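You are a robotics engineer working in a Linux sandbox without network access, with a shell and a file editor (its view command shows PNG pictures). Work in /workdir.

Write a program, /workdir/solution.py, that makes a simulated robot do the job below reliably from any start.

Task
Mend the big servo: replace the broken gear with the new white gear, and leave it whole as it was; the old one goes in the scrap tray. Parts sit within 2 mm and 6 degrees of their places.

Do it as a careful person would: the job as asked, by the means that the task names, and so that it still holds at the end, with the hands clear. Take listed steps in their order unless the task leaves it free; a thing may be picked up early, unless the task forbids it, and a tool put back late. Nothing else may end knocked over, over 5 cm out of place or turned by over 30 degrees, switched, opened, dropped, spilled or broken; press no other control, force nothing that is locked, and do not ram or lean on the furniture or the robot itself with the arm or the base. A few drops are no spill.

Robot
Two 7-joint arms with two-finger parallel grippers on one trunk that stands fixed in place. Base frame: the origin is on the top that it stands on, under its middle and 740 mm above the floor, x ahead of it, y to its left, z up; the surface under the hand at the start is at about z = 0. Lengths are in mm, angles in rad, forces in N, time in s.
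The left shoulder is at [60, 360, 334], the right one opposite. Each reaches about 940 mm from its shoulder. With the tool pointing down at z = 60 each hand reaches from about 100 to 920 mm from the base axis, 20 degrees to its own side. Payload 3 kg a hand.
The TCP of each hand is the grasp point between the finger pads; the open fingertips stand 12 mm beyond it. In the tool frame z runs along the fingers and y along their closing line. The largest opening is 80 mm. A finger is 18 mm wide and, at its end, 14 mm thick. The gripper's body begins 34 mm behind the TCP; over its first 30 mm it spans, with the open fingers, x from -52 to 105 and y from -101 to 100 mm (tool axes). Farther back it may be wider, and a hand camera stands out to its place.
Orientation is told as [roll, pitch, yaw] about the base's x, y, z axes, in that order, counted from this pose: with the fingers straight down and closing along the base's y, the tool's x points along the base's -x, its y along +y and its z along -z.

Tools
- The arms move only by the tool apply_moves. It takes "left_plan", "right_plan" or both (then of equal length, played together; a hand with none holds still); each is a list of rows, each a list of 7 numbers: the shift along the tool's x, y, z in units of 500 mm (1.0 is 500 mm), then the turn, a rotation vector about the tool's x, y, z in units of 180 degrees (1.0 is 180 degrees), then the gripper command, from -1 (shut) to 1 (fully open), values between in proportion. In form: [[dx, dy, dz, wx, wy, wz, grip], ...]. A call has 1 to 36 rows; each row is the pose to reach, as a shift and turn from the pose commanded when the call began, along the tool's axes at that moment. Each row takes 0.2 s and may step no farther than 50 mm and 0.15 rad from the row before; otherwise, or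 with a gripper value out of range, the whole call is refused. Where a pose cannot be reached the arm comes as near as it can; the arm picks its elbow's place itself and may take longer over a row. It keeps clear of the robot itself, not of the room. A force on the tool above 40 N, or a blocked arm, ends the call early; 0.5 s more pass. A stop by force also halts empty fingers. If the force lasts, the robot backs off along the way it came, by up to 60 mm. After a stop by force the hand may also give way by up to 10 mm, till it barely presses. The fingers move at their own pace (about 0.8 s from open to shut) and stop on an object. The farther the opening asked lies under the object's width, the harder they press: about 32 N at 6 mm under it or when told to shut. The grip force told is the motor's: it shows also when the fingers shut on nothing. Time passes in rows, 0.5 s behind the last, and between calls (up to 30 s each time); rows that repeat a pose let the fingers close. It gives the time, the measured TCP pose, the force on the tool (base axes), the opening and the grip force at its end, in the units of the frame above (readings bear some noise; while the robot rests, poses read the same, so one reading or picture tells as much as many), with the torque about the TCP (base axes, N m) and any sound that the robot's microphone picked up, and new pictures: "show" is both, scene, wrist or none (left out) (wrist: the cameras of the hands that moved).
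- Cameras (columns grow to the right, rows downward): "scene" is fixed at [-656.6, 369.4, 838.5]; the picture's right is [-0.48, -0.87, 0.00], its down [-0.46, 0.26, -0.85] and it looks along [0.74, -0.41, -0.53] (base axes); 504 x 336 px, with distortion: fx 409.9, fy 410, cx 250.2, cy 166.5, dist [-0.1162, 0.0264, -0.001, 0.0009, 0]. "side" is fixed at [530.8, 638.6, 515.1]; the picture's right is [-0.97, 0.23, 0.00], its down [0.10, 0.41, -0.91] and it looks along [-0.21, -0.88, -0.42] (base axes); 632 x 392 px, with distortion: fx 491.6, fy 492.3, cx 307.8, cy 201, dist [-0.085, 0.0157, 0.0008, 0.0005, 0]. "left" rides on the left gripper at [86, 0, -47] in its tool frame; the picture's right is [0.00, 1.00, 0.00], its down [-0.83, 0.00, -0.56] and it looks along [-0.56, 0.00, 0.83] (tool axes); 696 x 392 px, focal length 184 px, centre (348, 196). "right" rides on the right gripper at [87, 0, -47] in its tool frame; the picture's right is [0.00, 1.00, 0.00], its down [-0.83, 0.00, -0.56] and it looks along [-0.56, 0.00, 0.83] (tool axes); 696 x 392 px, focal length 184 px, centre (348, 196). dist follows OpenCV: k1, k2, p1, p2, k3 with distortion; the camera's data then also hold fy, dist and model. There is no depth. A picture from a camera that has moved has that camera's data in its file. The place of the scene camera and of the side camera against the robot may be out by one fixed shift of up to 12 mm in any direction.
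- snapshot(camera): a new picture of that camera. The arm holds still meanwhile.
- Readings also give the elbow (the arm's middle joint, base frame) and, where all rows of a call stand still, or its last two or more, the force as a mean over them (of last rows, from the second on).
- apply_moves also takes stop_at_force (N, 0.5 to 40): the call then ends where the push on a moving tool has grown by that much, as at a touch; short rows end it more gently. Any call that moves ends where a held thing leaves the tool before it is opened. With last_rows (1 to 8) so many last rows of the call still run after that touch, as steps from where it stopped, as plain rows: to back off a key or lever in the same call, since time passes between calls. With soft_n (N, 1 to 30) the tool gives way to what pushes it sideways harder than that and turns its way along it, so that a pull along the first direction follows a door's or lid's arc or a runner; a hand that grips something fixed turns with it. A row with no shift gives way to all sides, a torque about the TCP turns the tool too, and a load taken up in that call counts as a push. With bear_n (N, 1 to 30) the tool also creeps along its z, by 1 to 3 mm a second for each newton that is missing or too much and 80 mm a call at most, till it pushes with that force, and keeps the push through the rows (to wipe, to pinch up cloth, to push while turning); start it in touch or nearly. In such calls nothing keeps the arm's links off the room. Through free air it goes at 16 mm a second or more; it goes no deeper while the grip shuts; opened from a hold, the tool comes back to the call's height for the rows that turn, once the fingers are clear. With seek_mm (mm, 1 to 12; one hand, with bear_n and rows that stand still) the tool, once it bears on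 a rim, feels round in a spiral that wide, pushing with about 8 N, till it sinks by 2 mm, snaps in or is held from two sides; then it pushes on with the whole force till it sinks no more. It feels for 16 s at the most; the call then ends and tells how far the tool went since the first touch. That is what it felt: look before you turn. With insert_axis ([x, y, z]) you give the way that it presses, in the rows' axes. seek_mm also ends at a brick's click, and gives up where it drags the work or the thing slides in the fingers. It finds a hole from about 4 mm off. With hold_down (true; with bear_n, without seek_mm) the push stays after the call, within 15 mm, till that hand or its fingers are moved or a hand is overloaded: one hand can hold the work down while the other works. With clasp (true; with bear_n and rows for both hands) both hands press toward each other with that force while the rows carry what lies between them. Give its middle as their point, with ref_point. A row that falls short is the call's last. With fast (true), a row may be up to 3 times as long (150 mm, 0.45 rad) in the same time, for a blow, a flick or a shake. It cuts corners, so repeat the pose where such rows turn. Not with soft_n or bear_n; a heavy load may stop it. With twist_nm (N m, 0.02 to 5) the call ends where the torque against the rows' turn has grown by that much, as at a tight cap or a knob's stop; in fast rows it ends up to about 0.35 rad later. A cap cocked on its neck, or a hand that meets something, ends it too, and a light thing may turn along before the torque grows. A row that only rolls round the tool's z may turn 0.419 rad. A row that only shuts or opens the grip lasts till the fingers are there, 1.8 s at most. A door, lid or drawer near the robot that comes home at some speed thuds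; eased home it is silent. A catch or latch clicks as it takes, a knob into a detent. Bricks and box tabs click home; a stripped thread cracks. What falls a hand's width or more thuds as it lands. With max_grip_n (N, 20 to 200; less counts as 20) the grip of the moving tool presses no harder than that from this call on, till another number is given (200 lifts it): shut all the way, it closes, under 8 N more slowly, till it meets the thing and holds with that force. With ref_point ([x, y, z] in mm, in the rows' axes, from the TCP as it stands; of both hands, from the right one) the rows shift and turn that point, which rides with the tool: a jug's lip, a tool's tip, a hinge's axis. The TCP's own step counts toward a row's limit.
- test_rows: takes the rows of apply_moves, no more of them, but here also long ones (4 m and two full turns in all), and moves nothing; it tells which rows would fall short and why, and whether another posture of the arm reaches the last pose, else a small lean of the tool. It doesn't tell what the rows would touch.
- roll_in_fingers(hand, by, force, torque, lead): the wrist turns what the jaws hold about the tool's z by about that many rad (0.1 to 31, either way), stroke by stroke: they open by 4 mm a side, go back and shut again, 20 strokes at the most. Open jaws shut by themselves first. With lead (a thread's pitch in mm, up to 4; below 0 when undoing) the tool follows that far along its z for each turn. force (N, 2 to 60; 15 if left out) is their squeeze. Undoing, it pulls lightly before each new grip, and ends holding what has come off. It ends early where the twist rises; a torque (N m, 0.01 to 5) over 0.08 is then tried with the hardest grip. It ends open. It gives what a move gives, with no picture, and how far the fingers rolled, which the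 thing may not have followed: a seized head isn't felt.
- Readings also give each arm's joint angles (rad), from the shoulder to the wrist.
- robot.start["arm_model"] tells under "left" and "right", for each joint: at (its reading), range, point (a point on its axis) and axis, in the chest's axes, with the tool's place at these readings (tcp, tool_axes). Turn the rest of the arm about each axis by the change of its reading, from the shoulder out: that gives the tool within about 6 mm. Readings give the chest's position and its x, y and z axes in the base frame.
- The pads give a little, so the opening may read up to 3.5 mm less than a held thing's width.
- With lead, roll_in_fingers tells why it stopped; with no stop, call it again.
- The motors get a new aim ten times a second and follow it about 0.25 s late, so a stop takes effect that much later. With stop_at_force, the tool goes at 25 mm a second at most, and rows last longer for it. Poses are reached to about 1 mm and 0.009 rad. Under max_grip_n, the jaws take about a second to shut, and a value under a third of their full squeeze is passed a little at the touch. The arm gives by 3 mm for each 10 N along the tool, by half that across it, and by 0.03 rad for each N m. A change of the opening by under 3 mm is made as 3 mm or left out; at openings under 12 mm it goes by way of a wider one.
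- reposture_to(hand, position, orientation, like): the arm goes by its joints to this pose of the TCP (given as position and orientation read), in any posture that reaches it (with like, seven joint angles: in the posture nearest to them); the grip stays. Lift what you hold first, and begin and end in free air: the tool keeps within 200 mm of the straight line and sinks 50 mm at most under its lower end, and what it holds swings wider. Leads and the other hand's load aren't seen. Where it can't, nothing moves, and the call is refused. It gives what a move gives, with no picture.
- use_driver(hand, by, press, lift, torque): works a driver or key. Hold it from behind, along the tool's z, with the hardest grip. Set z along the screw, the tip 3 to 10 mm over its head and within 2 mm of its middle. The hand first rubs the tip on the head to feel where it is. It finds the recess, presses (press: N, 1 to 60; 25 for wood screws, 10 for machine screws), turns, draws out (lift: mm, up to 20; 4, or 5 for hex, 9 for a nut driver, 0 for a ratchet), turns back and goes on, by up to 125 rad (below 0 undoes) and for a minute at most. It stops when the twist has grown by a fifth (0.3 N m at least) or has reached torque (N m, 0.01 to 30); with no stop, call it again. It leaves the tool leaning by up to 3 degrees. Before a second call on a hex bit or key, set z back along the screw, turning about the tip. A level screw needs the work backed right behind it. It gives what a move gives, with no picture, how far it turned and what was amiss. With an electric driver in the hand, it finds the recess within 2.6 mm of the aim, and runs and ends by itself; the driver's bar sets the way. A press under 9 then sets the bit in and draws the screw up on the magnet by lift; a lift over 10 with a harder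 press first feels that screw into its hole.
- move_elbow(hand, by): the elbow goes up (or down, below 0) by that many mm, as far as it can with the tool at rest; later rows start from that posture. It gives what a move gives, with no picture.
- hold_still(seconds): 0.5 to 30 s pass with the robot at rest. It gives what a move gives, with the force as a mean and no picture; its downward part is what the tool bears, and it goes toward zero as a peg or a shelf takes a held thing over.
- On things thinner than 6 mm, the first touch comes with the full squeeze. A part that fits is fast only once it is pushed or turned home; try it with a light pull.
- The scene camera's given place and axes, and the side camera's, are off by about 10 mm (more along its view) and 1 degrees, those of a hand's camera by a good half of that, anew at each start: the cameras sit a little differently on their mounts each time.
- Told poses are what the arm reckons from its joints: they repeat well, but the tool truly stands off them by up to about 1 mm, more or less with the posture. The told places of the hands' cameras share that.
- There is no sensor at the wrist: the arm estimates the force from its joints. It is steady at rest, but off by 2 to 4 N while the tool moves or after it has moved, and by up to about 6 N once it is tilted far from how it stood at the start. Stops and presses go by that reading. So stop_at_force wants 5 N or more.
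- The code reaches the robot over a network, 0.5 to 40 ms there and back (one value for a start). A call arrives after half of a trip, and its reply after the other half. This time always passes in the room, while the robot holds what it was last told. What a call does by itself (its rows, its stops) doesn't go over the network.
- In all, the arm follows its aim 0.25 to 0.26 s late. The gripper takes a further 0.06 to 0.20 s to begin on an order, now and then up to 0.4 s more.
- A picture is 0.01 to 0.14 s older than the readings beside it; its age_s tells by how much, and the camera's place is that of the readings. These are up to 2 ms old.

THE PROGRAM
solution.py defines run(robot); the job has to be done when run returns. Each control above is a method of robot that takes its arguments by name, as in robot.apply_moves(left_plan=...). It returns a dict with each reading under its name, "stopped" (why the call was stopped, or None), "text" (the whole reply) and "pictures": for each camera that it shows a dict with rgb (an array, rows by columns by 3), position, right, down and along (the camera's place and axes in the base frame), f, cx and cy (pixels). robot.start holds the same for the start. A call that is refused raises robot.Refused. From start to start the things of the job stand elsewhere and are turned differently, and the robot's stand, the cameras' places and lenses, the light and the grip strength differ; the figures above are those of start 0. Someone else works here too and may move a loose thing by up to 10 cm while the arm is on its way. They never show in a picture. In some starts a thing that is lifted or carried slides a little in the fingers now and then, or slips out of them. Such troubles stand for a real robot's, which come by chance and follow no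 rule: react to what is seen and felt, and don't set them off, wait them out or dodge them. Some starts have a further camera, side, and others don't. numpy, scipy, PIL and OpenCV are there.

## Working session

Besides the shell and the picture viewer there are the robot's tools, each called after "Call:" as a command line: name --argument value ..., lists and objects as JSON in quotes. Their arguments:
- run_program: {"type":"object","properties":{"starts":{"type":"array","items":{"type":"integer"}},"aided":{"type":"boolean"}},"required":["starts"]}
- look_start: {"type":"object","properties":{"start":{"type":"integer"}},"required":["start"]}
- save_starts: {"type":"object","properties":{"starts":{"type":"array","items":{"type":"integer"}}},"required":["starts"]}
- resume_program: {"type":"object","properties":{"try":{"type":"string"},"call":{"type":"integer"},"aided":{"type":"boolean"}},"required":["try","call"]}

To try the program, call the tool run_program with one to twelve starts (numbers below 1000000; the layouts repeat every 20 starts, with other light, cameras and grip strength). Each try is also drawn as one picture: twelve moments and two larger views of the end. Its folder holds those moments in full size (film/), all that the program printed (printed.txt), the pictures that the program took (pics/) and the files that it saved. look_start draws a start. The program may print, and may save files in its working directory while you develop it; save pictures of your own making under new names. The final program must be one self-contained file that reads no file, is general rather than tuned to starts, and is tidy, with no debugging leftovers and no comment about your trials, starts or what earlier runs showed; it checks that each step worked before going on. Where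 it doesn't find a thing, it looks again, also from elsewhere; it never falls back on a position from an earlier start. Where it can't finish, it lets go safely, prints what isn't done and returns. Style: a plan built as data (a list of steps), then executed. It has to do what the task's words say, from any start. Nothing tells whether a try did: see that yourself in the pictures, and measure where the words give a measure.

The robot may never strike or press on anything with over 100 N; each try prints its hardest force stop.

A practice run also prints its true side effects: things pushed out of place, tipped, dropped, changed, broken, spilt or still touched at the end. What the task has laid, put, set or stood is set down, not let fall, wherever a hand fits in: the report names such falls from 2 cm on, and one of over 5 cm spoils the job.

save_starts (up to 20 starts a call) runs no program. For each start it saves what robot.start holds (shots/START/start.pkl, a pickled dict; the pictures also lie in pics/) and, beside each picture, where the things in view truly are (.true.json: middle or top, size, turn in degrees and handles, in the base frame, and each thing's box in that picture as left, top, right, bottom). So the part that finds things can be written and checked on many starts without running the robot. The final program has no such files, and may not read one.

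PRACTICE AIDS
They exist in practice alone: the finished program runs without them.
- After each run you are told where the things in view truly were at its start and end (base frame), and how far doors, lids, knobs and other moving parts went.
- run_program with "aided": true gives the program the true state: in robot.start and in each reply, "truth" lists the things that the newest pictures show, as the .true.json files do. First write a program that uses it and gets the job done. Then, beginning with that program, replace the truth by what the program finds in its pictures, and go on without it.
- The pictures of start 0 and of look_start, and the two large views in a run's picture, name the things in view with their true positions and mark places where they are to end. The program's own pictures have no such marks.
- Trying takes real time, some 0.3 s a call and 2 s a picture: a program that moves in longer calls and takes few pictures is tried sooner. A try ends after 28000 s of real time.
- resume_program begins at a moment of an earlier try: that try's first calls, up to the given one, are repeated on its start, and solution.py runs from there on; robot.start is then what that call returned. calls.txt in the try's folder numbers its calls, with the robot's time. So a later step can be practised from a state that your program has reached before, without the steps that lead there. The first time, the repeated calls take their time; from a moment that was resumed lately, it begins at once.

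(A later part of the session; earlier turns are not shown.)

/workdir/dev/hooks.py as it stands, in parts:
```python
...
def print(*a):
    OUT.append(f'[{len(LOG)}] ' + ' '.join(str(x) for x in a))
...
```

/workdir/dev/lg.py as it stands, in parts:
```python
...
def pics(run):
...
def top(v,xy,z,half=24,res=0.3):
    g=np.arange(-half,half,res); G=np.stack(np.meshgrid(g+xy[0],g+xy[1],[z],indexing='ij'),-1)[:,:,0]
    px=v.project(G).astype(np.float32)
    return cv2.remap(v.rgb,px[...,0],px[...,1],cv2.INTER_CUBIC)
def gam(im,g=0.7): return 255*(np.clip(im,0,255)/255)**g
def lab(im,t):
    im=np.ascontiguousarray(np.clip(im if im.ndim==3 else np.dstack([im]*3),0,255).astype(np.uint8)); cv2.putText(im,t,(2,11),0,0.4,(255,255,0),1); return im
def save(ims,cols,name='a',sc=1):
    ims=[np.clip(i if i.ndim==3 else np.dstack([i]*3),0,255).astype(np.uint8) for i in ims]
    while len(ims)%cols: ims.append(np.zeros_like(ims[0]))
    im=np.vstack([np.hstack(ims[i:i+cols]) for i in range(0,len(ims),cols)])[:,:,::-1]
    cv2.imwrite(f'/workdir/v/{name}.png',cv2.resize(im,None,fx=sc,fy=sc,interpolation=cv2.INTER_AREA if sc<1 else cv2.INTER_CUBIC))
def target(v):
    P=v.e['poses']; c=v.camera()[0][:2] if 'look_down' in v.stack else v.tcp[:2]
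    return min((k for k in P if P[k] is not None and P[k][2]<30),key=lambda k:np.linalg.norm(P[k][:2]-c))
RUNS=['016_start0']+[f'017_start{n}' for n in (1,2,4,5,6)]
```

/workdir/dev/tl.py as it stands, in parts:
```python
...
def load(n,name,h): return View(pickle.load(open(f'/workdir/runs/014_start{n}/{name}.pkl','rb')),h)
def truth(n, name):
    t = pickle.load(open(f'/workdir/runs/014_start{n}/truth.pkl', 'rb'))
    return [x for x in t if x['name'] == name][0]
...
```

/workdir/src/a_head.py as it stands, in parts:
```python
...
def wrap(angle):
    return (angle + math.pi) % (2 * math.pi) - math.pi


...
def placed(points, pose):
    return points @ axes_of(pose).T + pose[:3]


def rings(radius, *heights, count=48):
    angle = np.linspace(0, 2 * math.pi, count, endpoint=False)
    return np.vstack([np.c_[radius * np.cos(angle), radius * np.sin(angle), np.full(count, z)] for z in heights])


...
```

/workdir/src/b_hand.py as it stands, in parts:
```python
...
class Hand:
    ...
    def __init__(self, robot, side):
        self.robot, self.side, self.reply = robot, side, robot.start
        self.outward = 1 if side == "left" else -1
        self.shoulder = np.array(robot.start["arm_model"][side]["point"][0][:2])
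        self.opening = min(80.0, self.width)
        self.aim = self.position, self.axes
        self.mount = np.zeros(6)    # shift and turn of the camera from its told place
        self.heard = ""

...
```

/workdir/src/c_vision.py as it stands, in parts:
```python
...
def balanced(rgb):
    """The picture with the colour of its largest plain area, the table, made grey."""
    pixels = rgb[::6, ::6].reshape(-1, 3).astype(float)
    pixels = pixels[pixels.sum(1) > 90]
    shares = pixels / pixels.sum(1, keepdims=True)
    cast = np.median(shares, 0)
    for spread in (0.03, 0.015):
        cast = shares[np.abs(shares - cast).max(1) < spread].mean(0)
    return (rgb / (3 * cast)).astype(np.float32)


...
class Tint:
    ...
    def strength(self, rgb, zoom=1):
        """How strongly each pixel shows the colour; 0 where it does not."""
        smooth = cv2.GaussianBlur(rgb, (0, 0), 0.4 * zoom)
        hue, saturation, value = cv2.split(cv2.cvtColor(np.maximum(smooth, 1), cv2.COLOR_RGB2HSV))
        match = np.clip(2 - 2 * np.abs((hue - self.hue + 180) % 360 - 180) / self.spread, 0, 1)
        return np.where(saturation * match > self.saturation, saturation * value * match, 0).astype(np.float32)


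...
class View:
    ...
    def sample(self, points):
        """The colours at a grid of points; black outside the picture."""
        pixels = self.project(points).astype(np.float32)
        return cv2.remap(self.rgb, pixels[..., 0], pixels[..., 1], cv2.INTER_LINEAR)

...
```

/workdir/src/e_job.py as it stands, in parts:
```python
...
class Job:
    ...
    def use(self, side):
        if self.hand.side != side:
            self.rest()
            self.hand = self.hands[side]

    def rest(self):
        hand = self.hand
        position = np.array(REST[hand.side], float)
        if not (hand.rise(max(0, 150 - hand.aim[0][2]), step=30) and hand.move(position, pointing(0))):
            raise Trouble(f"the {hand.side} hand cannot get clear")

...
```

View /workdir/v/a.png

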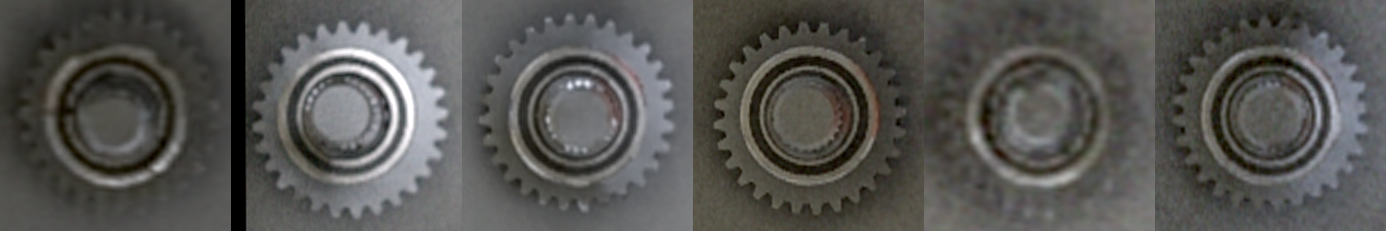

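```bash
cd /workdir; cat > dev/t7.py <<'E'
exec(open('/workdir/dev/lg.py').read())
ims=[]
for r in RUNS:
    allv=[v for v in pics(r) if 'look_down' in v.stack]
    for k in ('white gear','brass gear','output gear','cover','disc'):
        vs=[v for v in allv if target(v)==k]
        if not vs: ims.append(np.zeros((220,220,3))); continue
        v=vs[0]; p=v.e['poses'][k]
        half=24 if 'gear' in k or k=='disc' else 48
        ims.append(lab(gam(top(v,p[:2],p[2]+(8 if k!='cover' else 29),half,half/110))[:220,:220],r[-2:]+k))
save(ims,5)
E
python3 dev/t7.py
```

```text
(no output)
```

View /workdir/v/a.png

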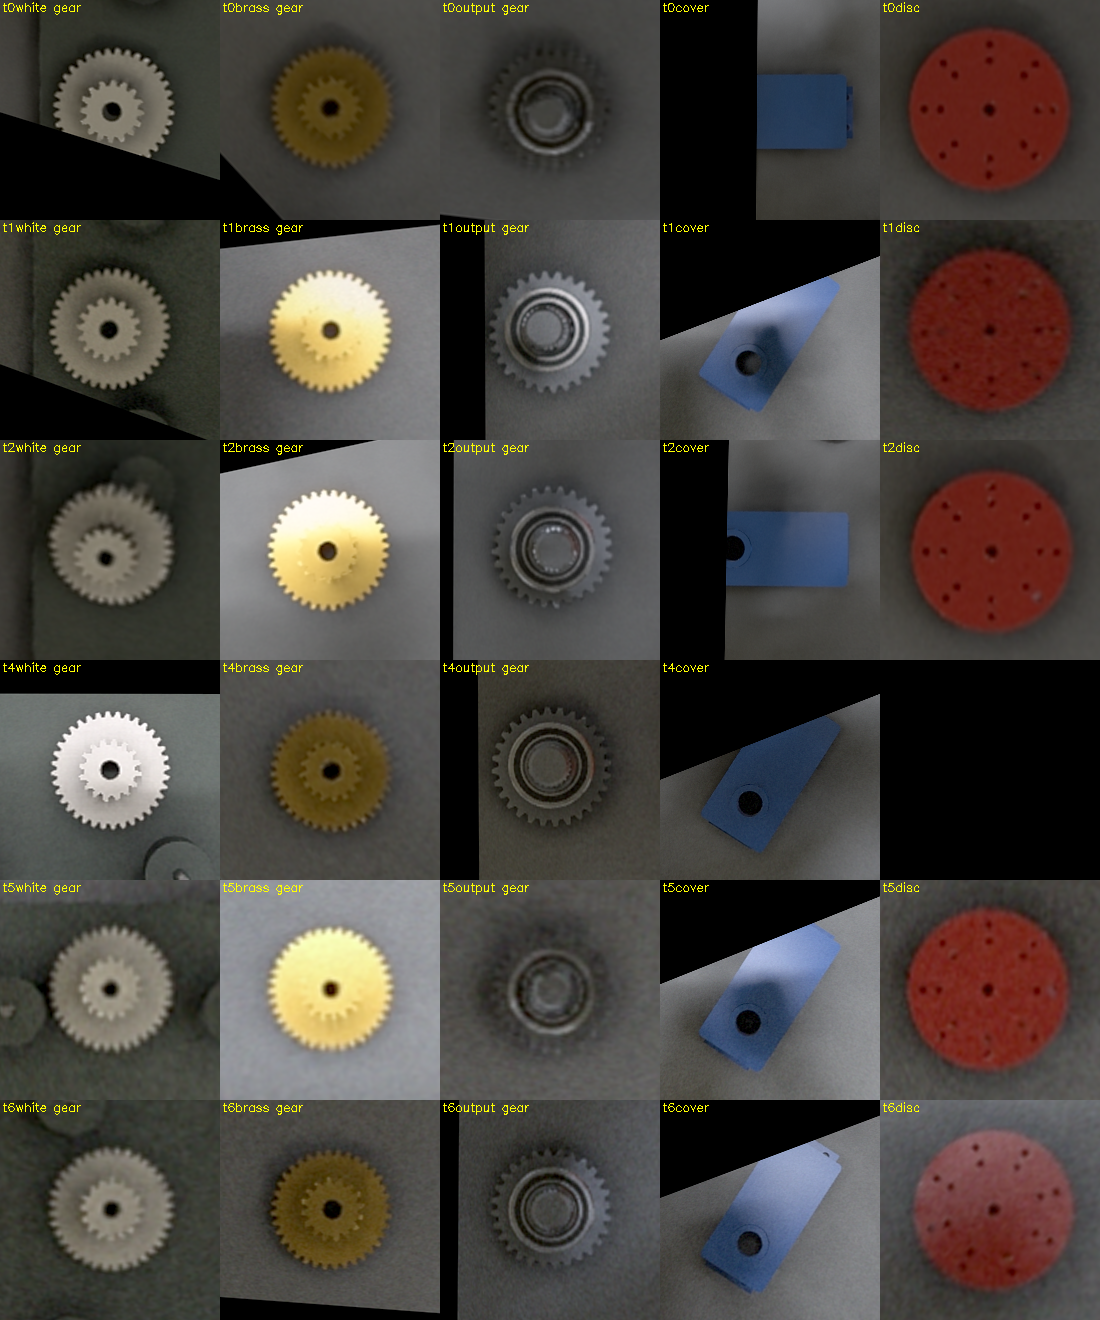

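```bash
cd /workdir; grep -hE "SLID|MOVED|STOP|heard: thud" runs/017_start6/out.txt runs/016_start0/out.txt runs/017_start4/out.txt runs/017_start5/out.txt | cut -c1-210; python3 - <<'E'
import json,glob
for n in range(20):
    d={}
    for f in glob.glob(f'/workdir/shots/{n}/pics/*.true.json'):
        t=json.load(open(f)); t=t if isinstance(t,list) else t.get('things',t)
        for x in t: d[x['name']]=x
    print(n,' | '.join(f"{k[:12]} {[round(a) for a in (x.get('centre') or x.get('position') or x.get('top') or [])]} {round(x.get('yaw',0) or 0)}" for k,x in sorted(d.items()) if k not in('servo disc',)))
E
```

```text
[183]    >> heard: thud
[183]    STOP stopped in row 5 (right hand): the held thing left the tool; the commanded pose is now the measured one [260.0, 124.3, 95.9] put_on/go/move
[183]    SLID white gear [-0.4 -0.1  7.2  0. ] -> [-11.8 -18.9  90.9   0. ] tcp [260.0, 124.3, 95.9] w 0.0 put_on/go/move
[277]    SLID output gear [-0.7 -0.3  0.6  0. ] -> [-0.4 -0.2  2.1  0. ] tcp [253.8, 32.6, 97.1] w 24.4 put_on/go/move
[255]    STOP stopped in row 4 (right hand): the held thing left the tool; the commanded pose is now the measured one [339.4, -39.3, 42.6] put_on/pick_up/rise/move
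[255]    SLID output gear [ 0.2 -0.1  1.1  0. ] -> [-0.5 -1.2 30.6  0. ] tcp [339.4, -39.3, 42.6] w 0.0 put_on/pick_up/rise/move
[370]    STOP stopped in row 6 (right hand): the force on the tool passed its limit at 46 N (the readings are from after the stop); the commanded pose is now the measured one [253.3, -64.7, 92.6] put_on/rise/mo
[373]    SLID servo disc [1.1 0.2 8.5 0. ] -> [1.4 6.1 9.6 0. ] tcp [253.2, -65.6, 100.5] w 45.9 put_on/let_go/set_jaws
[374]    MOVED servo disc [247.0, -67.0, 91.0] -> [171.0, -59.0, 9.0] yaw -99.0 -117.0 tilt 168 tcp [253.3, -66.3, 134.9] put_on/let_go/rise/move
[376]    MOVED servo disc [171.0, -58.0, 8.0] -> [171.0, -58.0, 5.0] yaw -119.0 -142.0 tilt 180 tcp [252.9, -67.2, 401.7] rest/move
[60]    SLID servo disc [-0.1  0.4  7.5  0. ] -> [ 0.3 -0.6  9.2  0. ] tcp [200.4, -79.7, 14.2] w 41.2 take_off/set_down/let_go/set_jaws
[274]    MOVED gear cover [120.0, 160.0, 15.0] -> [42.0, 210.0, 15.0] yaw -33.0 -33.0 tilt 0 tcp [119.9, 159.8, 29.4] put_on/pick_up/close_on/move
[109]    SLID output gear [-0.6  0.8  0.7  0. ] -> [-1.9 -0.7  0.5  0. ] tcp [340.9, 40.4, 14.5] w 24.4 take_off/set_down/lower/rise/move
[130]    SLID brass gear [-0.1  1.3  7.7  0. ] -> [1.3 0.7 7.7 0.3] tcp [401.3, 60.3, 95.7] w 24.4 take_off/set_down/go/move
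[136]    STOP stopped in row 1 (right hand): the force on the tool passed its limit at 40 N (the readings are from after the stop); the commanded pose is now the measured one [400.7, 60.7, 13.0] take_off/set_do
[339]    MOVED output gear [253.0, -17.0, 74.0] -> [253.0, -18.0, 75.0] yaw -82.0 -82.0 tilt 8 tcp [254.2, 1.3, 89.4] put_on/lower/rise/move
[339]    MOVED ball bearing [253.0, -17.0, 70.0] -> [253.0, -18.0, 71.0] yaw -82.0 -82.0 tilt 8 tcp [254.2, 1.3, 89.4] put_on/lower/rise/move
[341]    MOVED output gear [253.0, -19.0, 75.0] -> [253.0, -17.0, 74.0] yaw -82.0 -82.0 tilt 0 tcp [254.3, 1.6, 114.2] put_on/rise/move
[341]    MOVED ball bearing [253.0, -18.0, 71.0] -> [253.0, -17.0, 70.0] yaw -82.0 -82.0 tilt 0 tcp [254.3, 1.6, 114.2] put_on/rise/move
[378]    MOVED output gear [253.0, -17.0, 74.0] -> [252.0, -17.0, 75.0] yaw -82.0 -83.0 tilt 9 tcp [254.9, 0.3, 89.4] put_on/lower/rise/move
[378]    MOVED ball bearing [253.0, -17.0, 70.0] -> [252.0, -17.0, 71.0] yaw -82.0 -83.0 tilt 9 tcp [254.9, 0.3, 89.4] put_on/lower/rise/move
[380]    MOVED output gear [251.0, -17.0, 75.0] -> [253.0, -17.0, 74.0] yaw -83.0 -82.0 tilt 0 tcp [254.7, 0.4, 114.8] put_on/rise/move
[380]    MOVED ball bearing [252.0, -17.0, 71.0] -> [253.0, -17.0, 70.0] yaw -83.0 -82.0 tilt 0 tcp [254.7, 0.4, 114.8] put_on/rise/move
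[441]    SLID servo disc [-0.5 -0.1  8.8  0. ] -> [-0.7  1.3  8.4  0.3] tcp [254.3, -16.7, 93.4] w 33.0 put_on/rise/move
0 gear cover [253, -50, 63] -90 | scrap tray [108, -111, 4] 113 | servo leafle [563, -43, 133] -73 | white gear [265, 83, 11] -77
1 gear cover [253, 50, 63] -90 | number eight [421, 487, 18] -180 | number five  [355, 481, 18] -180 | number nine  [322, 490, 18] -180 | number one r [388, 472, 18] -180 | number six r [487, 483, 18] -180 | number three [454, 476, 18] -180 | number two r [289, 474, 18] -180 | scrap tray [257, -77, 10] 177 | servo leafle [539, 26, 133] -98 | white gear [263, 184, 11] -80
2 gear cover [203, 0, 63] -90 | number eight [371, 437, 18] -180 | number five  [305, 431, 18] -180 | number nine  [272, 440, 18] -180 | number one r [338, 422, 18] -180 | number six r [437, 433, 18] -180 | number three [404, 426, 18] -180 | number two r [239, 424, 18] -180 | scrap tray [296, 29, 4] -60 | servo leafle [520, -20, 133] -75 | white gear [196, 133, 16] -105
3 gear cover [253, 50, 63] -90 | number eight [421, 487, 18] -180 | number five  [355, 480, 18] -180 | number one r [388, 471, 18] 180 | number six r [487, 483, 18] -180 | number three [454, 476, 18] 180 | scrap tray [229, -176, 4] -102 | servo leafle [535, 104, 133] -81 | white gear [258, 193, 11] -97
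4 gear cover [253, 50, 63] -90 | number eight [421, 487, 18] -180 | number five  [355, 480, 18] -180 | number one r [388, 471, 18] 180 | number six r [487, 483, 18] -180 | number three [454, 476, 18] 180 | scrap tray [313, -121, 10] -91 | servo leafle [544, 106, 133] -105 | white gear [265, 225, 11] -60
5 gear cover [253, 0, 63] -90 | number six r [487, 433, 18] -180 | number three [454, 426, 18] 180 | scrap tray [173, -209, 4] -80 | servo leafle [531, -56, 133] -104 | white gear [228, 162, 11] -97
6 gear cover [253, 50, 63] -90 | number eight [421, 487, 18] -180 | number one r [388, 471, 18] 180 | number six r [487, 483, 18] -180 | number three [454, 476, 18] 180 | scrap tray [273, -93, 4] -106 | servo leafle [518, -78, 133] -71 | white gear [257, 199, 11] -99
7 gear cover [253, 50, 63] -90 | number eight [421, 487, 18] -180 | number five  [355, 480, 18] -180 | number nine  [322, 489, 18] -180 | number one r [388, 471, 18] 180 | number six r [487, 483, 18] -180 | number three [454, 476, 18] 180 | number two r [289, 474, 18] -180 | scrap tray [289, -88, 4] 107 | servo leafle [527, -9, 133] -87 | white gear [232, 224, 15] -97
8 gear cover [253, 50, 63] -90 | number eight [421, 487, 18] -180 | number five  [355, 481, 18] -180 | number four  [223, 478, 18] -180 | number nine  [322, 490, 18] -180 | number one r [388, 472, 18] -180 | number seven [256, 485, 18] -180 | number six r [487, 483, 18] -180 | number three [454, 476, 18] -180 | number two r [289, 474, 18] -180 | scrap tray [268, -113, 10] -163 | servo leafle [556, -49, 133] -87 | white gear [217, 238, 15] -92
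9 gear cover [203, 0, 63] -90 | scrap tray [148, -212, 4] -78 | servo leafle [460, -32, 133] -96 | white gear [255, 143, 15] -65
10 gear cover [203, 50, 63] -90 | number eight [371, 487, 18] -180 | number five  [305, 481, 18] -180 | number nine  [272, 490, 18] -180 | number one r [338, 472, 18] -180 | number six r [437, 483, 18] -180 | number three [404, 476, 18] -180 | number two r [239, 474, 18] -180 | scrap tray [310, -43, 10] -68 | servo leafle [507, -69, 133] -96 | white gear [182, 217, 11] -105
11 gear cover [253, 50, 63] -90 | number eight [421, 487, 18] -180 | number one r [388, 472, 18] -180 | number six r [487, 483, 18] -180 | number three [454, 476, 18] -180 | scrap tray [318, -134, 4] -78 | servo leafle [519, -68, 133] -101 | white gear [254, 210, 11] -113
12 gear cover [253, 50, 63] -90 | number six r [487, 483, 18] -180 | number three [454, 476, 18] 180 | scrap tray [337, -43, 4] -151 | servo leafle [537, 100, 133] -95 | white gear [304, 239, 15] -84
13 gear cover [253, 50, 63] -90 | number eight [421, 487, 18] -180 | number five  [355, 480, 18] -180 | number nine  [322, 489, 18] -180 | number one r [388, 471, 18] 180 | number six r [487, 483, 18] -180 | number three [454, 476, 18] 180 | scrap tray [188, -119, 4] -80 | servo leafle [534, 105, 133] -105 | white gear [233, 222, 15] -77
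14 gear cover [253, 50, 63] -90 | number eight [421, 487, 18] -180 | number five  [355, 481, 18] -180 | number nine  [322, 490, 18] -180 | number one r [388, 472, 18] -180 | number six r [487, 483, 18] -180 | number three [454, 476, 18] -180 | number two r [289, 474, 18] -180 | scrap tray [256, -114, 10] -64 | servo leafle [509, 36, 133] -96 | white gear [267, 232, 11] -102
15 gear cover [253, 50, 63] -90 | number eight [421, 487, 18] -180 | number one r [388, 472, 18] -180 | number six r [487, 483, 18] -180 | number three [454, 476, 18] -180 | scrap tray [241, -187, 10] -91 | servo leafle [517, -39, 133] -101 | white gear [243, 225, 15] -57
16 gear cover [253, 50, 63] -90 | number eight [421, 487, 18] -180 | number five  [355, 480, 18] -180 | number nine  [322, 489, 18] -180 | number one r [388, 471, 18] 180 | number seven [256, 485, 18] -180 | number six r [487, 483, 18] -180 | number three [454, 476, 18] 180 | number two r [289, 474, 18] -180 | scrap tray [275, -108, 10] 162 | servo leafle [477, 5, 133] -98 | white gear [273, 236, 16] -88
17 gear cover [203, 0, 63] -90 | scrap tray [192, -244, 10] -52 | servo leafle [471, -92, 133] -99 | white gear [280, 169, 11] -78
18 gear cover [203, 50, 63] -90 | number eight [371, 487, 18] -180 | number one r [338, 472, 18] -180 | number six r [437, 483, 18] -180 | number three [404, 476, 18] -180 | scrap tray [108, -119, 4] -59 | servo leafle [488, -1, 133] -103 | white gear [204, 195, 11] -99
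19 gear cover [253, 50, 63] -90 | number eight [421, 487, 18] -180 | number five  [355, 480, 18] -180 | number nine  [322, 489, 18] -180 | number one r [388, 471, 18] 180 | number seven [256, 485, 18] -180 | number six r [487, 483, 18] -180 | number three [454, 476, 18] 180 | number two r [289, 474, 18] -180 | scrap tray [293, -140, 4] -88 | servo leafle [526, -80, 133] -77 | white gear [259, 215, 11] -116
```

```bash
cd /workdir; tail -8 runs/017_start3/out.txt | cut -c1-330; python3 - <<'E'
import pickle,json,glob
L=pickle.load(open('/workdir/runs/017_start3/log.pkl','rb'))
for e in L[-4:]:
    print(e['call'],e['stack'],e['side'],e['left_position'],e['left_orientation'],e['right_position'],e['right_orientation'],e['left_elbow'],e['right_elbow'],e[e['side']+'_contact_force'])
for t in L[-30]['truth']: print(t)
E
```

```text
[114] take_off brass gear
[127] closed brass gear 24.4 [-0.    0.17 12.7 ]
[139] scrap broken gear
[141]    >> the right forearm leant on something, up to 48 N
[141]    >> hardest press of base, trunk or arm so far: 34 N
[141]    >> stopped in row 13 (right hand): the arm was blocked (forearm on something outside); the commanded pose is now the measured one
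[141]    STOP stopped in row 13 (right hand): the arm was blocked (forearm on something outside); the commanded pose is now the measured one [430.9, -109.9, 250.4] scrap/use/rest/move
[141] not done: the right hand cannot get clear
apply_moves ['take_off', 'set_down', 'let_go', 'set_jaws'] right [430.0, 430.0, 380.2] [0.001, 0.0, -0.002] [341.3, 60.2, 13.3] [0.003, -0.002, -3.11] [-44.0, 379.1, 643.0] [323.1, -287.1, 513.0] [-0.3, 1.6, 1.4]
apply_moves ['take_off', 'set_down', 'let_go', 'rise', 'move'] right [430.1, 430.0, 380.2] [0.001, 0.0, -0.002] [340.7, 59.9, 47.5] [0.003, 0.0, -3.11] [-44.0, 379.1, 643.0] [310.0, -299.0, 534.9] [-0.8, 0.1, 0.2]
apply_moves ['scrap', 'use', 'rest', 'rise', 'move'] right [430.1, 430.0, 380.2] [0.001, 0.002, -0.002] [340.5, 59.3, 149.7] [0.003, 0.0, -3.11] [-44.0, 379.1, 643.0] [262.7, -337.0, 588.1] [-1.0, -1.1, 1.7]
apply_moves ['scrap', 'use', 'rest', 'move'] right [430.0, 430.1, 380.2] [0.001, 0.0, -0.002] [430.9, -109.9, 250.4] [-0.003, -0.003, 1.791] [-44.0, 379.1, 643.0] [145.0, -440.0, 638.9] [1.2, -0.7, 0.3]
{'name': 'white gear', 'centre': [258.0, 193.0, 11.0], 'size': [26.0, 26.0, 10.0], 'yaw': -97.0, 'tilt': 0, 'foot_top_z': [6.0, 16.0]}
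{'name': 'output gear', 'centre': [241.0, -60.0, 12.0], 'size': [26.0, 26.0, 23.0], 'yaw': -90.0, 'tilt': 0, 'foot_top_z': [0.0, 23.0]}
{'name': 'ball bearing', 'centre': [241.0, -60.0, 8.0], 'size': [18.0, 18.0, 6.0], 'yaw': -90.0, 'tilt': 0, 'foot_top_z': [5.0, 11.0]}
{'name': 'gear cover', 'centre': [121.0, 160.0, 15.0], 'size': [84.0, 32.0, 29.0], 'yaw': -33.0, 'tilt': 0, 'foot_top_z': [0.0, 29.0]}
{'name': 'servo disc', 'centre': [320.0, -81.0, 5.0], 'size': [34.0, 34.0, 10.0], 'yaw': -90.0, 'tilt': 0, 'foot_top_z': [0.0, 10.0]}
{'name': 'scrap tray', 'top': [229.0, -176.0, 4.0], 'size': [88.0, 68.0], 'yaw': -102.0}
{'name': 'scrap tray', 'centre': [229.0, -176.0, 10.0], 'size': [100.0, 80.0, 20.0], 'yaw': -102.0, 'tilt': 0, 'foot_top_z': [0.0, 20.0]}
{'name': 'servo leaflet', 'centre': [535.0, 104.0, 133.0], 'size': [420.0, 193.0, 265.0], 'yaw': -81.0, 'tilt': 0, 'foot_top_z': [0.0, 265.0]}
{'name': 'number three rib', 'centre': [454.0, 476.0, 18.0], 'size': [3.0, 134.0, 24.0], 'yaw': 180.0, 'tilt': 0, 'foot_top_z': [6.0, 30.0]}
{'name': 'number eight rib', 'centre': [421.0, 487.0, 18.0], 'size': [3.0, 112.0, 24.0], 'yaw': -180.0, 'tilt': 0, 'foot_top_z': [6.0, 30.0]}
{'name': 'number one rib', 'centre': [388.0, 471.0, 18.0], 'size': [3.0, 143.0, 24.0], 'yaw': 180.0, 'tilt': 0, 'foot_top_z': [6.0, 30.0]}
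{'name': 'number six rib', 'centre': [487.0, 483.0, 18.0], 'size': [3.0, 120.0, 24.0], 'yaw': -180.0, 'tilt': 0, 'foot_top_z': [6.0, 30.0]}
{'name': 'number five rib', 'centre': [355.0, 480.0, 18.0], 'size': [3.0, 125.0, 24.0], 'yaw': -180.0, 'tilt': 0, 'foot_top_z': [6.0, 30.0]}
{'name': 'number nine rib', 'centre': [322.0, 489.0, 18.0], 'size': [3.0, 107.0, 24.0], 'yaw': -180.0, 'tilt': 0, 'foot_top_z': [6.0, 30.0]}
{'name': 'number two rib', 'centre': [289.0, 474.0, 18.0], 'size': [3.0, 138.0, 24.0], 'yaw': -180.0, 'tilt': 0, 'foot_top_z': [6.0, 30.0]}
{'name': 'number seven rib', 'centre': [256.0, 485.0, 18.0], 'size': [3.0, 116.0, 24.0], 'yaw': -180.0, 'tilt': 0, 'foot_top_z': [6.0, 30.0]}
```

View /workdir/runs/017_start3/film.png

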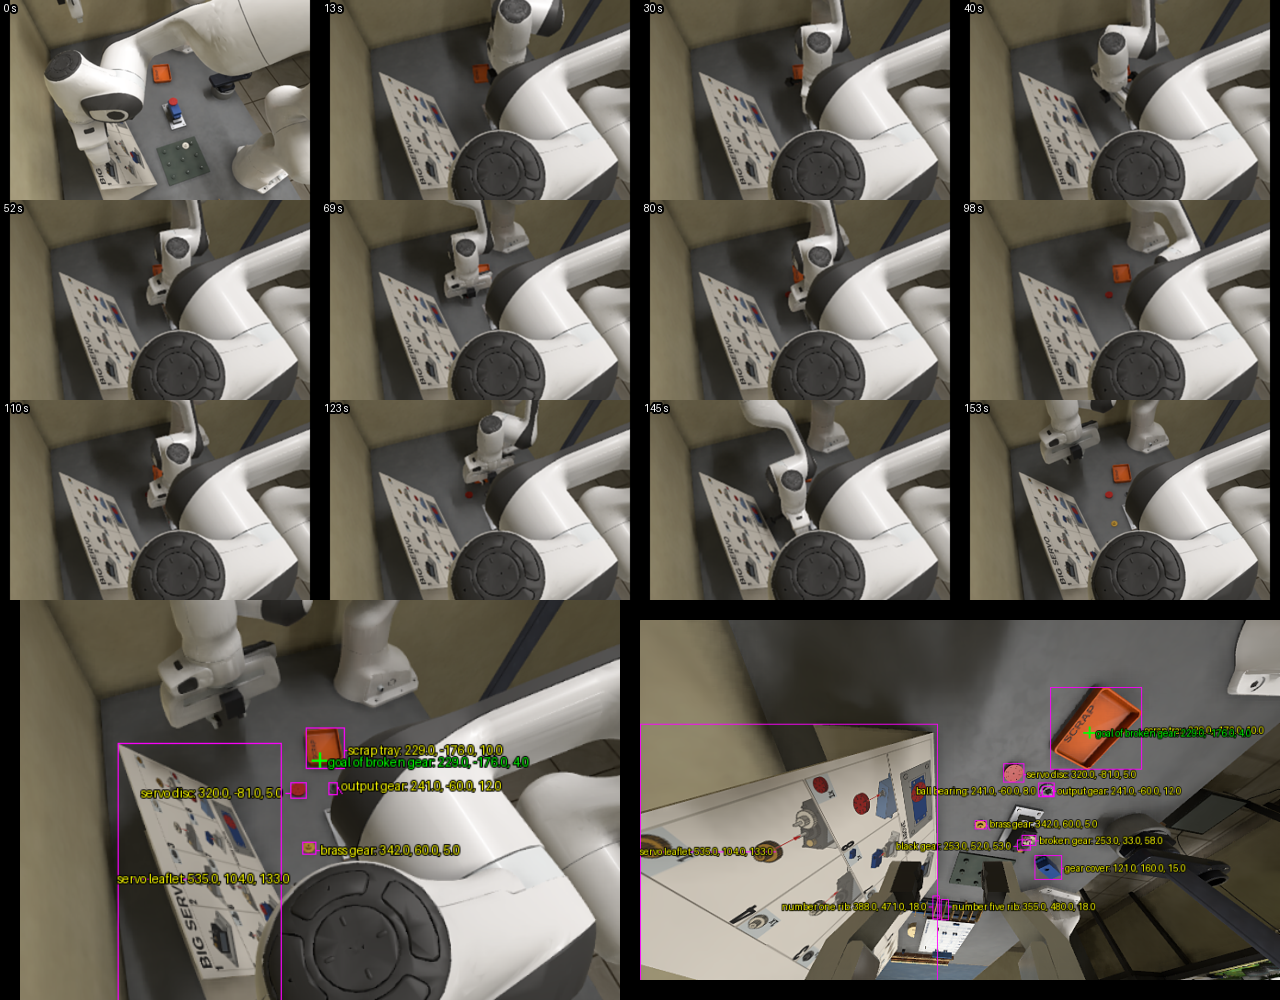

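```bash
cd /workdir; cat > dev/t8.py <<'E'
exec(open('/workdir/dev/lg.py').read())
import matplotlib; matplotlib.use('Agg'); import matplotlib.pyplot as plt
fig,ax=plt.subplots(4,1,figsize=(14,10))
for a,r in zip(ax,['017_start3','017_start1','017_start5','017_start6']):
    L=pickle.load(open(f'/workdir/runs/{r}/log.pkl','rb')); D=[]
    for e in L:
        p=np.array(e['right_position']); E=np.array(e['right_elbow']); S=np.array([60,-360,334.])
        b=math.atan2(p[1]+360,p[0]-60); yaw=e['right_orientation'][2]
        side=(E-S)@[-math.sin(b),math.cos(b),0]
        q=e['right_joint angles']
        D.append([side,E[1]+360,100*wrap(yaw-b-math.pi/4),100*q[6],100*q[2],100*q[0]])
    D=np.array(D); a.plot(D); a.grid(); a.set_title(r)
ax[0].legend(['side','Ey+360','wrist','q7','q3','q1'],ncol=6)
plt.tight_layout(); plt.savefig('v/a.png',dpi=90)
S=pickle.load(open('shots/0/start.pkl','rb')); print(S['arm_model']['right']['range'])
E
python3 dev/t8.py
```

```text
Traceback (most recent call last):
  File "/workdir/dev/t8.py", line 2, in <module>
    import matplotlib; matplotlib.use('Agg'); import matplotlib.pyplot as plt
    ^^^^^^^^^^^^^^^^^
ModuleNotFoundError: No module named 'matplotlib'
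```

```bash
cd /workdir; cat >> dev/lg.py <<'E'
def plot(D,names,w=1300,h=230,lim=330):
    im=np.full((h,w,3),255,np.uint8); D=np.array(D,float); cols=[(255,0,0),(0,0,0),(0,160,0),(0,0,255),(255,0,255),(0,190,190),(200,140,0)]
    for g in range(-300,301,100): cv2.line(im,(0,int(h/2-g*h/2/lim)),(w,int(h/2-g*h/2/lim)),(200,200,200) if g else (120,120,120),1)
    for k in range(D.shape[1]):
        cv2.polylines(im,[np.c_[np.linspace(0,w,len(D)),h/2-D[:,k]*h/2/lim].astype(np.int32)],False,cols[k],1,cv2.LINE_AA); cv2.putText(im,names[k],(5+90*k,12),0,0.45,cols[k],1)
    return im
E
cat > dev/t8.py <<'E'
exec(open('/workdir/dev/lg.py').read())
ims=[]
for r in ['017_start3','017_start1','017_start5','017_start6']:
    L=pickle.load(open(f'/workdir/runs/{r}/log.pkl','rb')); D=[]
    for e in L:
        p=np.array(e['right_position']); E=np.array(e['right_elbow']); S=np.array([60,-360,334.])
        b=math.atan2(p[1]+360,p[0]-60); yaw=e['right_orientation'][2]
        side=(E-S)@[-math.sin(b),math.cos(b),0]
        q=e['right_joint angles']
        D.append([side,E[1]+360,100*wrap(yaw-b-math.pi/4),100*q[6],100*q[2],100*q[0]])
    ims.append(plot(D,['side','Ey+360','wrist','q7','q3','q1']))
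save(ims,1)
S=pickle.load(open('shots/0/start.pkl','rb')); print(S['arm_model']['right']['range'])
E
python3 dev/t8.py
```

```text
[[-2.86234, 2.86234], [-1.72788, 1.72788], [-2.86234, 2.86234], [0.10472, 3.03687], [-2.86234, 2.86234], [-0.57596, 3.12414], [-3.64774, 2.07694]]
```

View /workdir/v/a.png

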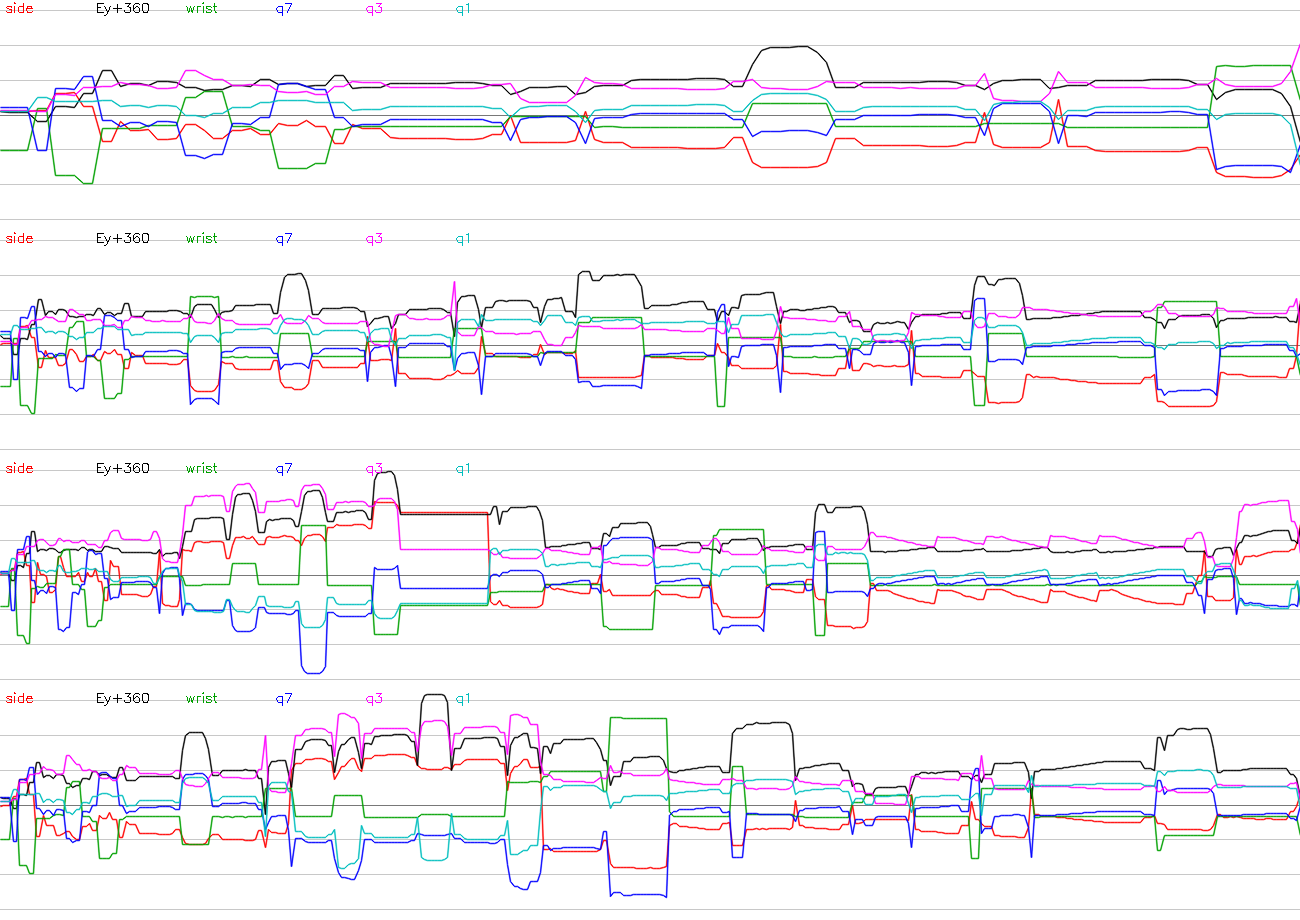

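```bash
cd /workdir
cat > dev/t9.py <<'E'
exec(open('/workdir/dev/lg.py').read())
def grid_round(x,y,z,half,pitch):
    span=np.arange(-half,half+pitch/2,pitch)
    return np.stack(np.meshgrid(x+span,y+span,[z],indexing='ij'),-1)[:,:,0]
def ring_map(view, grid, edges, light, blur, eps):
    pitch=grid[1,0,0]-grid[0,0,0]
    colours=view.sample(grid)
    shown=cv2.erode((colours.sum(-1)>0).astype(np.uint8),np.ones((2*math.ceil(2*blur/pitch)+3,)*2))
    slope=np.array(np.gradient(cv2.GaussianBlur(np.log((colours@light).clip(0)+10),(0,0),blur/pitch),pitch))
    slope*=shown/(np.linalg.norm(slope,axis=0)+eps)
    n=math.ceil((max(abs(r) for r in edges)+2*blur)/pitch)
    offs=np.mgrid[-n:n+1,-n:n+1]*pitch; r=np.linalg.norm(offs,axis=0)
    bands=[np.exp(-((r-abs(e))/blur)**2) for e in edges]
    kernel=-offs/np.maximum(r,1e-6)*np.mean([np.sign(e)*b/b.sum() for e,b in zip(edges,bands)],0)
    return sum(cv2.filter2D(s,-1,k,borderType=cv2.BORDER_CONSTANT) for s,k in zip(slope,kernel))
GREY=np.ones(3)/3
M={'white gear':(GREY,[(4,[12.8],.9),(10,[-1.9],.5)]),'brass gear':(np.array([1,.3,-.3]),[(4,[12.8],.9),(10,[-1.9],.5)]),
   'output gear':(GREY,[(11,[6.6,-7.8,9.0],.4)])}
if __name__=='__main__':
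  ims=[]
  for k,(light,marks) in M.items():
    for r in RUNS:
        allv=[v for v in pics(r) if 'look_down' in v.stack and target(v)==k]
        for v in allv[:1]:
            p=v.e['poses'][k]; t=time.time(); tot=0
            for z,edges,blur in marks:
                G=grid_round(*p[:2],p[2]+z,130,0.6); m=ring_map(v,G,edges,light,blur,0.03)
                if abs(edges[0])<3: m=cv2.dilate(m,np.ones((11,11)))
                tot=tot+m/len(marks)
            d=np.linalg.norm(G[...,:2]-p[:2],axis=-1); far=np.where(d>8,tot,-1); i=np.unravel_index(far.argmax(),far.shape)
            out=[]
            for z,edges,blur in marks:
                G2=grid_round(*p[:2],p[2]+z,22,0.2); m=ring_map(v,G2,edges,light,blur,0.03); m[np.linalg.norm(G2[...,:2]-p[:2],axis=-1)>6]=-1
                j=np.unravel_index(m.argmax(),m.shape); out.append('%s %.2f'%((G2[j][:2]-p[:2]).round(1),m.max()))
            print(k,r[-1],'true %.2f false %.2f at %s'%(tot[d<5].max(),far.max(),G[i][:2].round()),*out,'%.2fs'%(time.time()-t))
E
python3 dev/t9.py
```

```text
white gear 0 true 0.47 false 0.52 at [232.   6.] [-0.6  0.6] 0.61 [-2.6 -5.4] 0.58 0.13s
white gear 1 true 0.68 false 0.51 at [233. 107.] [-0.4 -0.2] 0.91 [-0.8 -0.8] 0.48 0.12s
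white gear 2 true 0.92 false 0.80 at [105. 158.] [-1.   0.4] 0.89 [ 1.8 -1. ] 0.95 0.12s
white gear 4 true 0.93 false 0.42 at [381. 160.] [-0.  -0.2] 0.91 [-0.2 -0. ] 0.97 0.06s
white gear 5 true 0.92 false 0.56 at [154. 131.] [-0.4  0.2] 0.89 [-0.2 -0. ] 0.95 0.12s
white gear 6 true 0.59 false 0.58 at [146. 161.] [-0.2  0.2] 0.89 [0.4 1.2] 0.40 0.12s
brass gear 0 true 0.90 false 0.57 at [243.   5.] [-0.6 -0. ] 0.84 [-0.6  0.2] 0.96 0.11s
brass gear 1 true 0.93 false 0.58 at [262. -76.] [-0.   0.2] 0.90 [-0. -0.] 0.96 0.12s
brass gear 2 true 0.92 false 0.57 at [221.  51.] [-0.  -0.6] 0.89 [ 0.2 -0.6] 0.97 0.11s
brass gear 4 true 0.60 false 0.58 at [ 341. -119.] [0.2 0.2] 0.83 [ 0.8 -0.6] 0.40 0.12s
brass gear 5 true 0.91 false 0.46 at [500.  63.] [-0.4 -0. ] 0.88 [-0.2 -0. ] 0.95 0.12s
brass gear 6 true 0.65 false 0.39 at [297. 247.] [-0.2  0.4] 0.86 [ 4.8 -3.6] 0.48 0.07s
output gear 0 true 0.72 false 0.20 at [223. -24.] [-0. -0.] 0.78 0.06s
output gear 1 true 0.68 false 0.19 at [ 416. -138.] [-0.  -0.4] 0.79 0.06s
output gear 2 true 0.67 false 0.17 at [261.  45.] [-0.4  0.4] 0.75 0.06s
output gear 4 true 0.83 false 0.22 at [ 324. -117.] [-1.2  0.2] 0.85 0.06s
output gear 5 true 0.66 false 0.24 at [225.  14.] [0.2 0.4] 0.72 0.06s
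output gear 6 true 0.70 false 0.19 at [ 296. -107.] [-0.   0.2] 0.79 0.06s
```

```bash
cd /workdir; sed -i 's|return (rgb / (3 \* cast)).astype(np.float32)|return np.maximum(rgb / (3 * cast), 1).astype(np.float32)|; s|cv2.cvtColor(np.maximum(smooth, 1), cv2.COLOR_RGB2HSV)|cv2.cvtColor(smooth + 1, cv2.COLOR_RGB2HSV)|' src/c_vision.py; python3 dev/t9.py | head -12
cat > dev/t10.py <<'E'
__name__='x'; exec(open('/workdir/dev/t9.py').read())
ims=[]
for r,k,xy in (('017_start2','white gear',(105,158)),('017_start2','white gear',None)):
    v=[v for v in pics(r) if 'look_down' in v.stack and target(v)==k][0]
    print({a:b['centre'] for a,b in v.truth.items()})
    ims.append(gam(top(v,xy or v.e['poses'][k],8,40,0.2)))
ims.append(gam(cv2.copyMakeBorder(v.rgb,0,8,0,0,0)))
cv2.imwrite('v/a.png',np.hstack(ims)[:,:,::-1])
E
python3 dev/t10.py
```

```text
white gear 0 true 0.77 false 0.52 at [232.   6.] [-0.6  0.6] 0.61 [-0.   0.6] 0.97 0.13s
white gear 1 true 0.91 false 0.51 at [233. 107.] [-0.4 -0.2] 0.91 [-0.2 -0.2] 0.97 0.11s
white gear 2 true 0.92 false 0.80 at [105. 158.] [-1.   0.4] 0.89 [ 1.8 -1. ] 0.95 0.08s
white gear 4 true 0.93 false 0.42 at [381. 160.] [-0.  -0.2] 0.91 [-0.2 -0. ] 0.97 0.13s
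white gear 5 true 0.92 false 0.56 at [154. 131.] [-0.4  0.2] 0.89 [-0.2 -0. ] 0.95 0.11s
white gear 6 true 0.92 false 0.58 at [146. 161.] [-0.2  0.2] 0.89 [-0.2  0.2] 0.96 0.11s
brass gear 0 true 0.90 false 0.57 at [243.   5.] [-0.6 -0. ] 0.84 [-0.6  0.2] 0.96 0.11s
brass gear 1 true 0.93 false 0.58 at [262. -76.] [-0.   0.2] 0.90 [-0. -0.] 0.96 0.12s
brass gear 2 true 0.92 false 0.57 at [221.  51.] [-0.  -0.6] 0.89 [ 0.2 -0.6] 0.97 0.08s
brass gear 4 true 0.90 false 0.58 at [ 341. -119.] [0.2 0.2] 0.83 [0.2 0.2] 0.96 0.10s
brass gear 5 true 0.91 false 0.46 at [500.  63.] [-0.4 -0. ] 0.88 [-0.2 -0. ] 0.95 0.12s
brass gear 6 true 0.91 false 0.39 at [297. 247.] [-0.2  0.4] 0.86 [-0.2  0.4] 0.97 0.11s
{'black gear': [203.0, 2.0, 53.0], 'white gear': [196.0, 133.0, 16.0], 'brass gear': [100.0, 160.0, 5.0], 'gear cover': [340.0, -161.0, 15.0], 'servo disc': [259.0, -121.0, 5.0], 'scrap tray': [296.0, 29.0, 10.0], 'number four rib': [173.0, 428.0, 18.0], 'number seven rib': [206.0, 435.0, 18.0], 'number two rib': [239.0, 424.0, 18.0], 'number nine rib': [272.0, 440.0, 18.0], 'number five rib': [305.0, 431.0, 18.0], 'number six rib': [437.0, 433.0, 18.0], 'number three rib': [404.0, 426.0, 18.0], 'number eight rib': [371.0, 437.0, 18.0], 'number one rib': [338.0, 422.0, 18.0]}
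{'black gear': [203.0, 2.0, 53.0], 'white gear': [196.0, 133.0, 16.0], 'brass gear': [100.0, 160.0, 5.0], 'gear cover': [340.0, -161.0, 15.0], 'servo disc': [259.0, -121.0, 5.0], 'scrap tray': [296.0, 29.0, 10.0], 'number four rib': [173.0, 428.0, 18.0], 'number seven rib': [206.0, 435.0, 18.0], 'number two rib': [239.0, 424.0, 18.0], 'number nine rib': [272.0, 440.0, 18.0], 'number five rib': [305.0, 431.0, 18.0], 'number six rib': [437.0, 433.0, 18.0], 'number three rib': [404.0, 426.0, 18.0], 'number eight rib': [371.0, 437.0, 18.0], 'number one rib': [338.0, 422.0, 18.0]}[ WARN:0@2.323] global loadsave.cpp:1063 imwrite_ Unsupported depth image for selected encoder is fallbacked to CV_8U.
```

View /workdir/v/a.png

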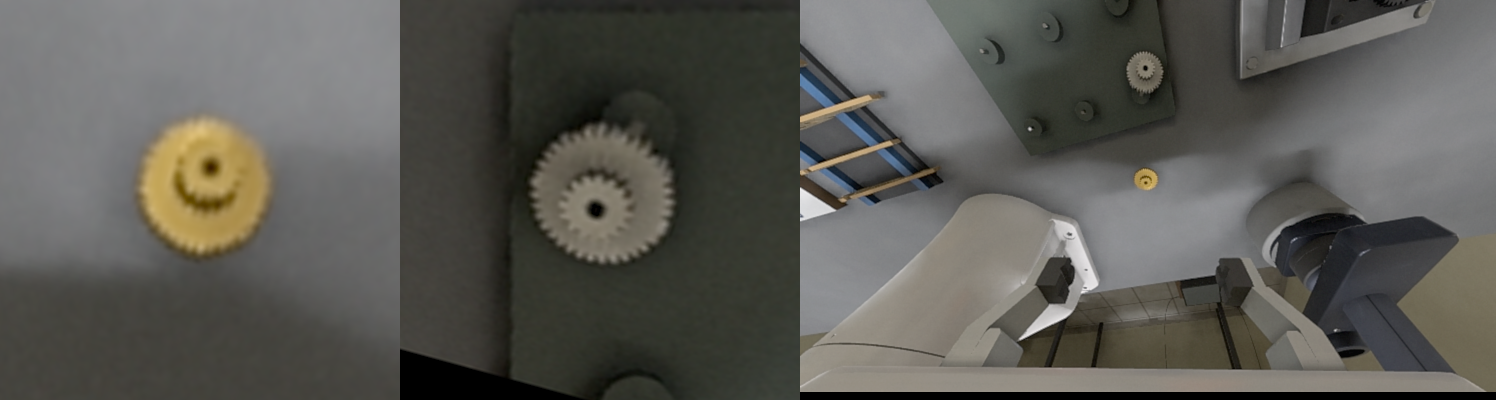

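```bash
cd /workdir; cat > dev/t10.py <<'E'
__name__='x'; exec(open('/workdir/dev/t9.py').read())
np.set_printoptions(linewidth=250,suppress=True)
ims=[]
for r in RUNS:
    L=pickle.load(open(f'/workdir/runs/{r}/log.pkl','rb'))
    print(r,sorted({round(e[e['side']+'_grip_force']) for e in L if e['load']}))
    V=list(pics(r))
    for v in V:
        if 'lift_out' in v.stack and not v.e['load']:
            P=v.e['poses']; 
            if r in RUNS[1:4]: ims.append(lab(gam(v.rgb[60:260,240:460]),r[-1]))
    vs=[v for v in V if 'look_down' in v.stack and target(v)=='cover'][:1]
    for v in vs:
        p=v.e['poses']['cover']; c=placed(np.array([-17.,0,29]),p)
        G=grid_round(*c,12,0.2); m=ring_map(v,G,[-5.],np.array([0,0,1.]),.6,.03); j=np.unravel_index(m.argmax(),m.shape)
        rs=np.arange(3,11,.4); q=np.log(v.sample(np.array([rings(x,0) for x in rs])+G[j])[...,2]+10).mean(1)
        print((G[j]-c).round(1),m.max().round(2),((q-q[-1])*100).round().astype(int))
save(ims,5)
E
python3 dev/t10.py
```

```text
016_start0 [0, 21, 31, 32, 33]
[-12. -12.   0.] 0.0 [0 0 0 0 0 0 0 0 0 0 0 0 0 0 0 0 0 0 0 0]
017_start1 [0, 30, 31, 32]
[-0.  -0.2  0. ] 0.9 [-131 -136 -141 -144 -141 -120  -74  -30   -8   -3   -2   -1   -3   -9  -10   -7   -5   -3   -1    0]
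017_start2 [0, 26, 27, 28, 29, 30]
[-0.6  1.4  0. ] 0.59 [-108 -108 -108  -94  -59  -32   -6   13   16   18   14    7    5    6    5    3    3    1    0    0]
017_start4 [0, 29, 30, 31]
[-0.   0.4  0. ] 0.96 [-165 -165 -166 -165 -163 -129  -48  -19   -7   -2   -1    0    0   -7   -5   -5   -3   -2   -1    0]
017_start5 [0, 26, 27, 28]
[-0.2 -0.4  0. ] 0.96 [-186 -188 -189 -189 -177 -138  -71  -24   -8   -5   -4   -3   -3   -7   -8   -4   -3   -2   -1    0]
017_start6 [0, 4, 26, 27]
[0.4 0.2 0. ] 0.94 [-140 -147 -151 -149 -143 -114  -62  -21   -5   -3   -2   -2   -4   -8   -9   -4   -2   -1   -1    0]
```

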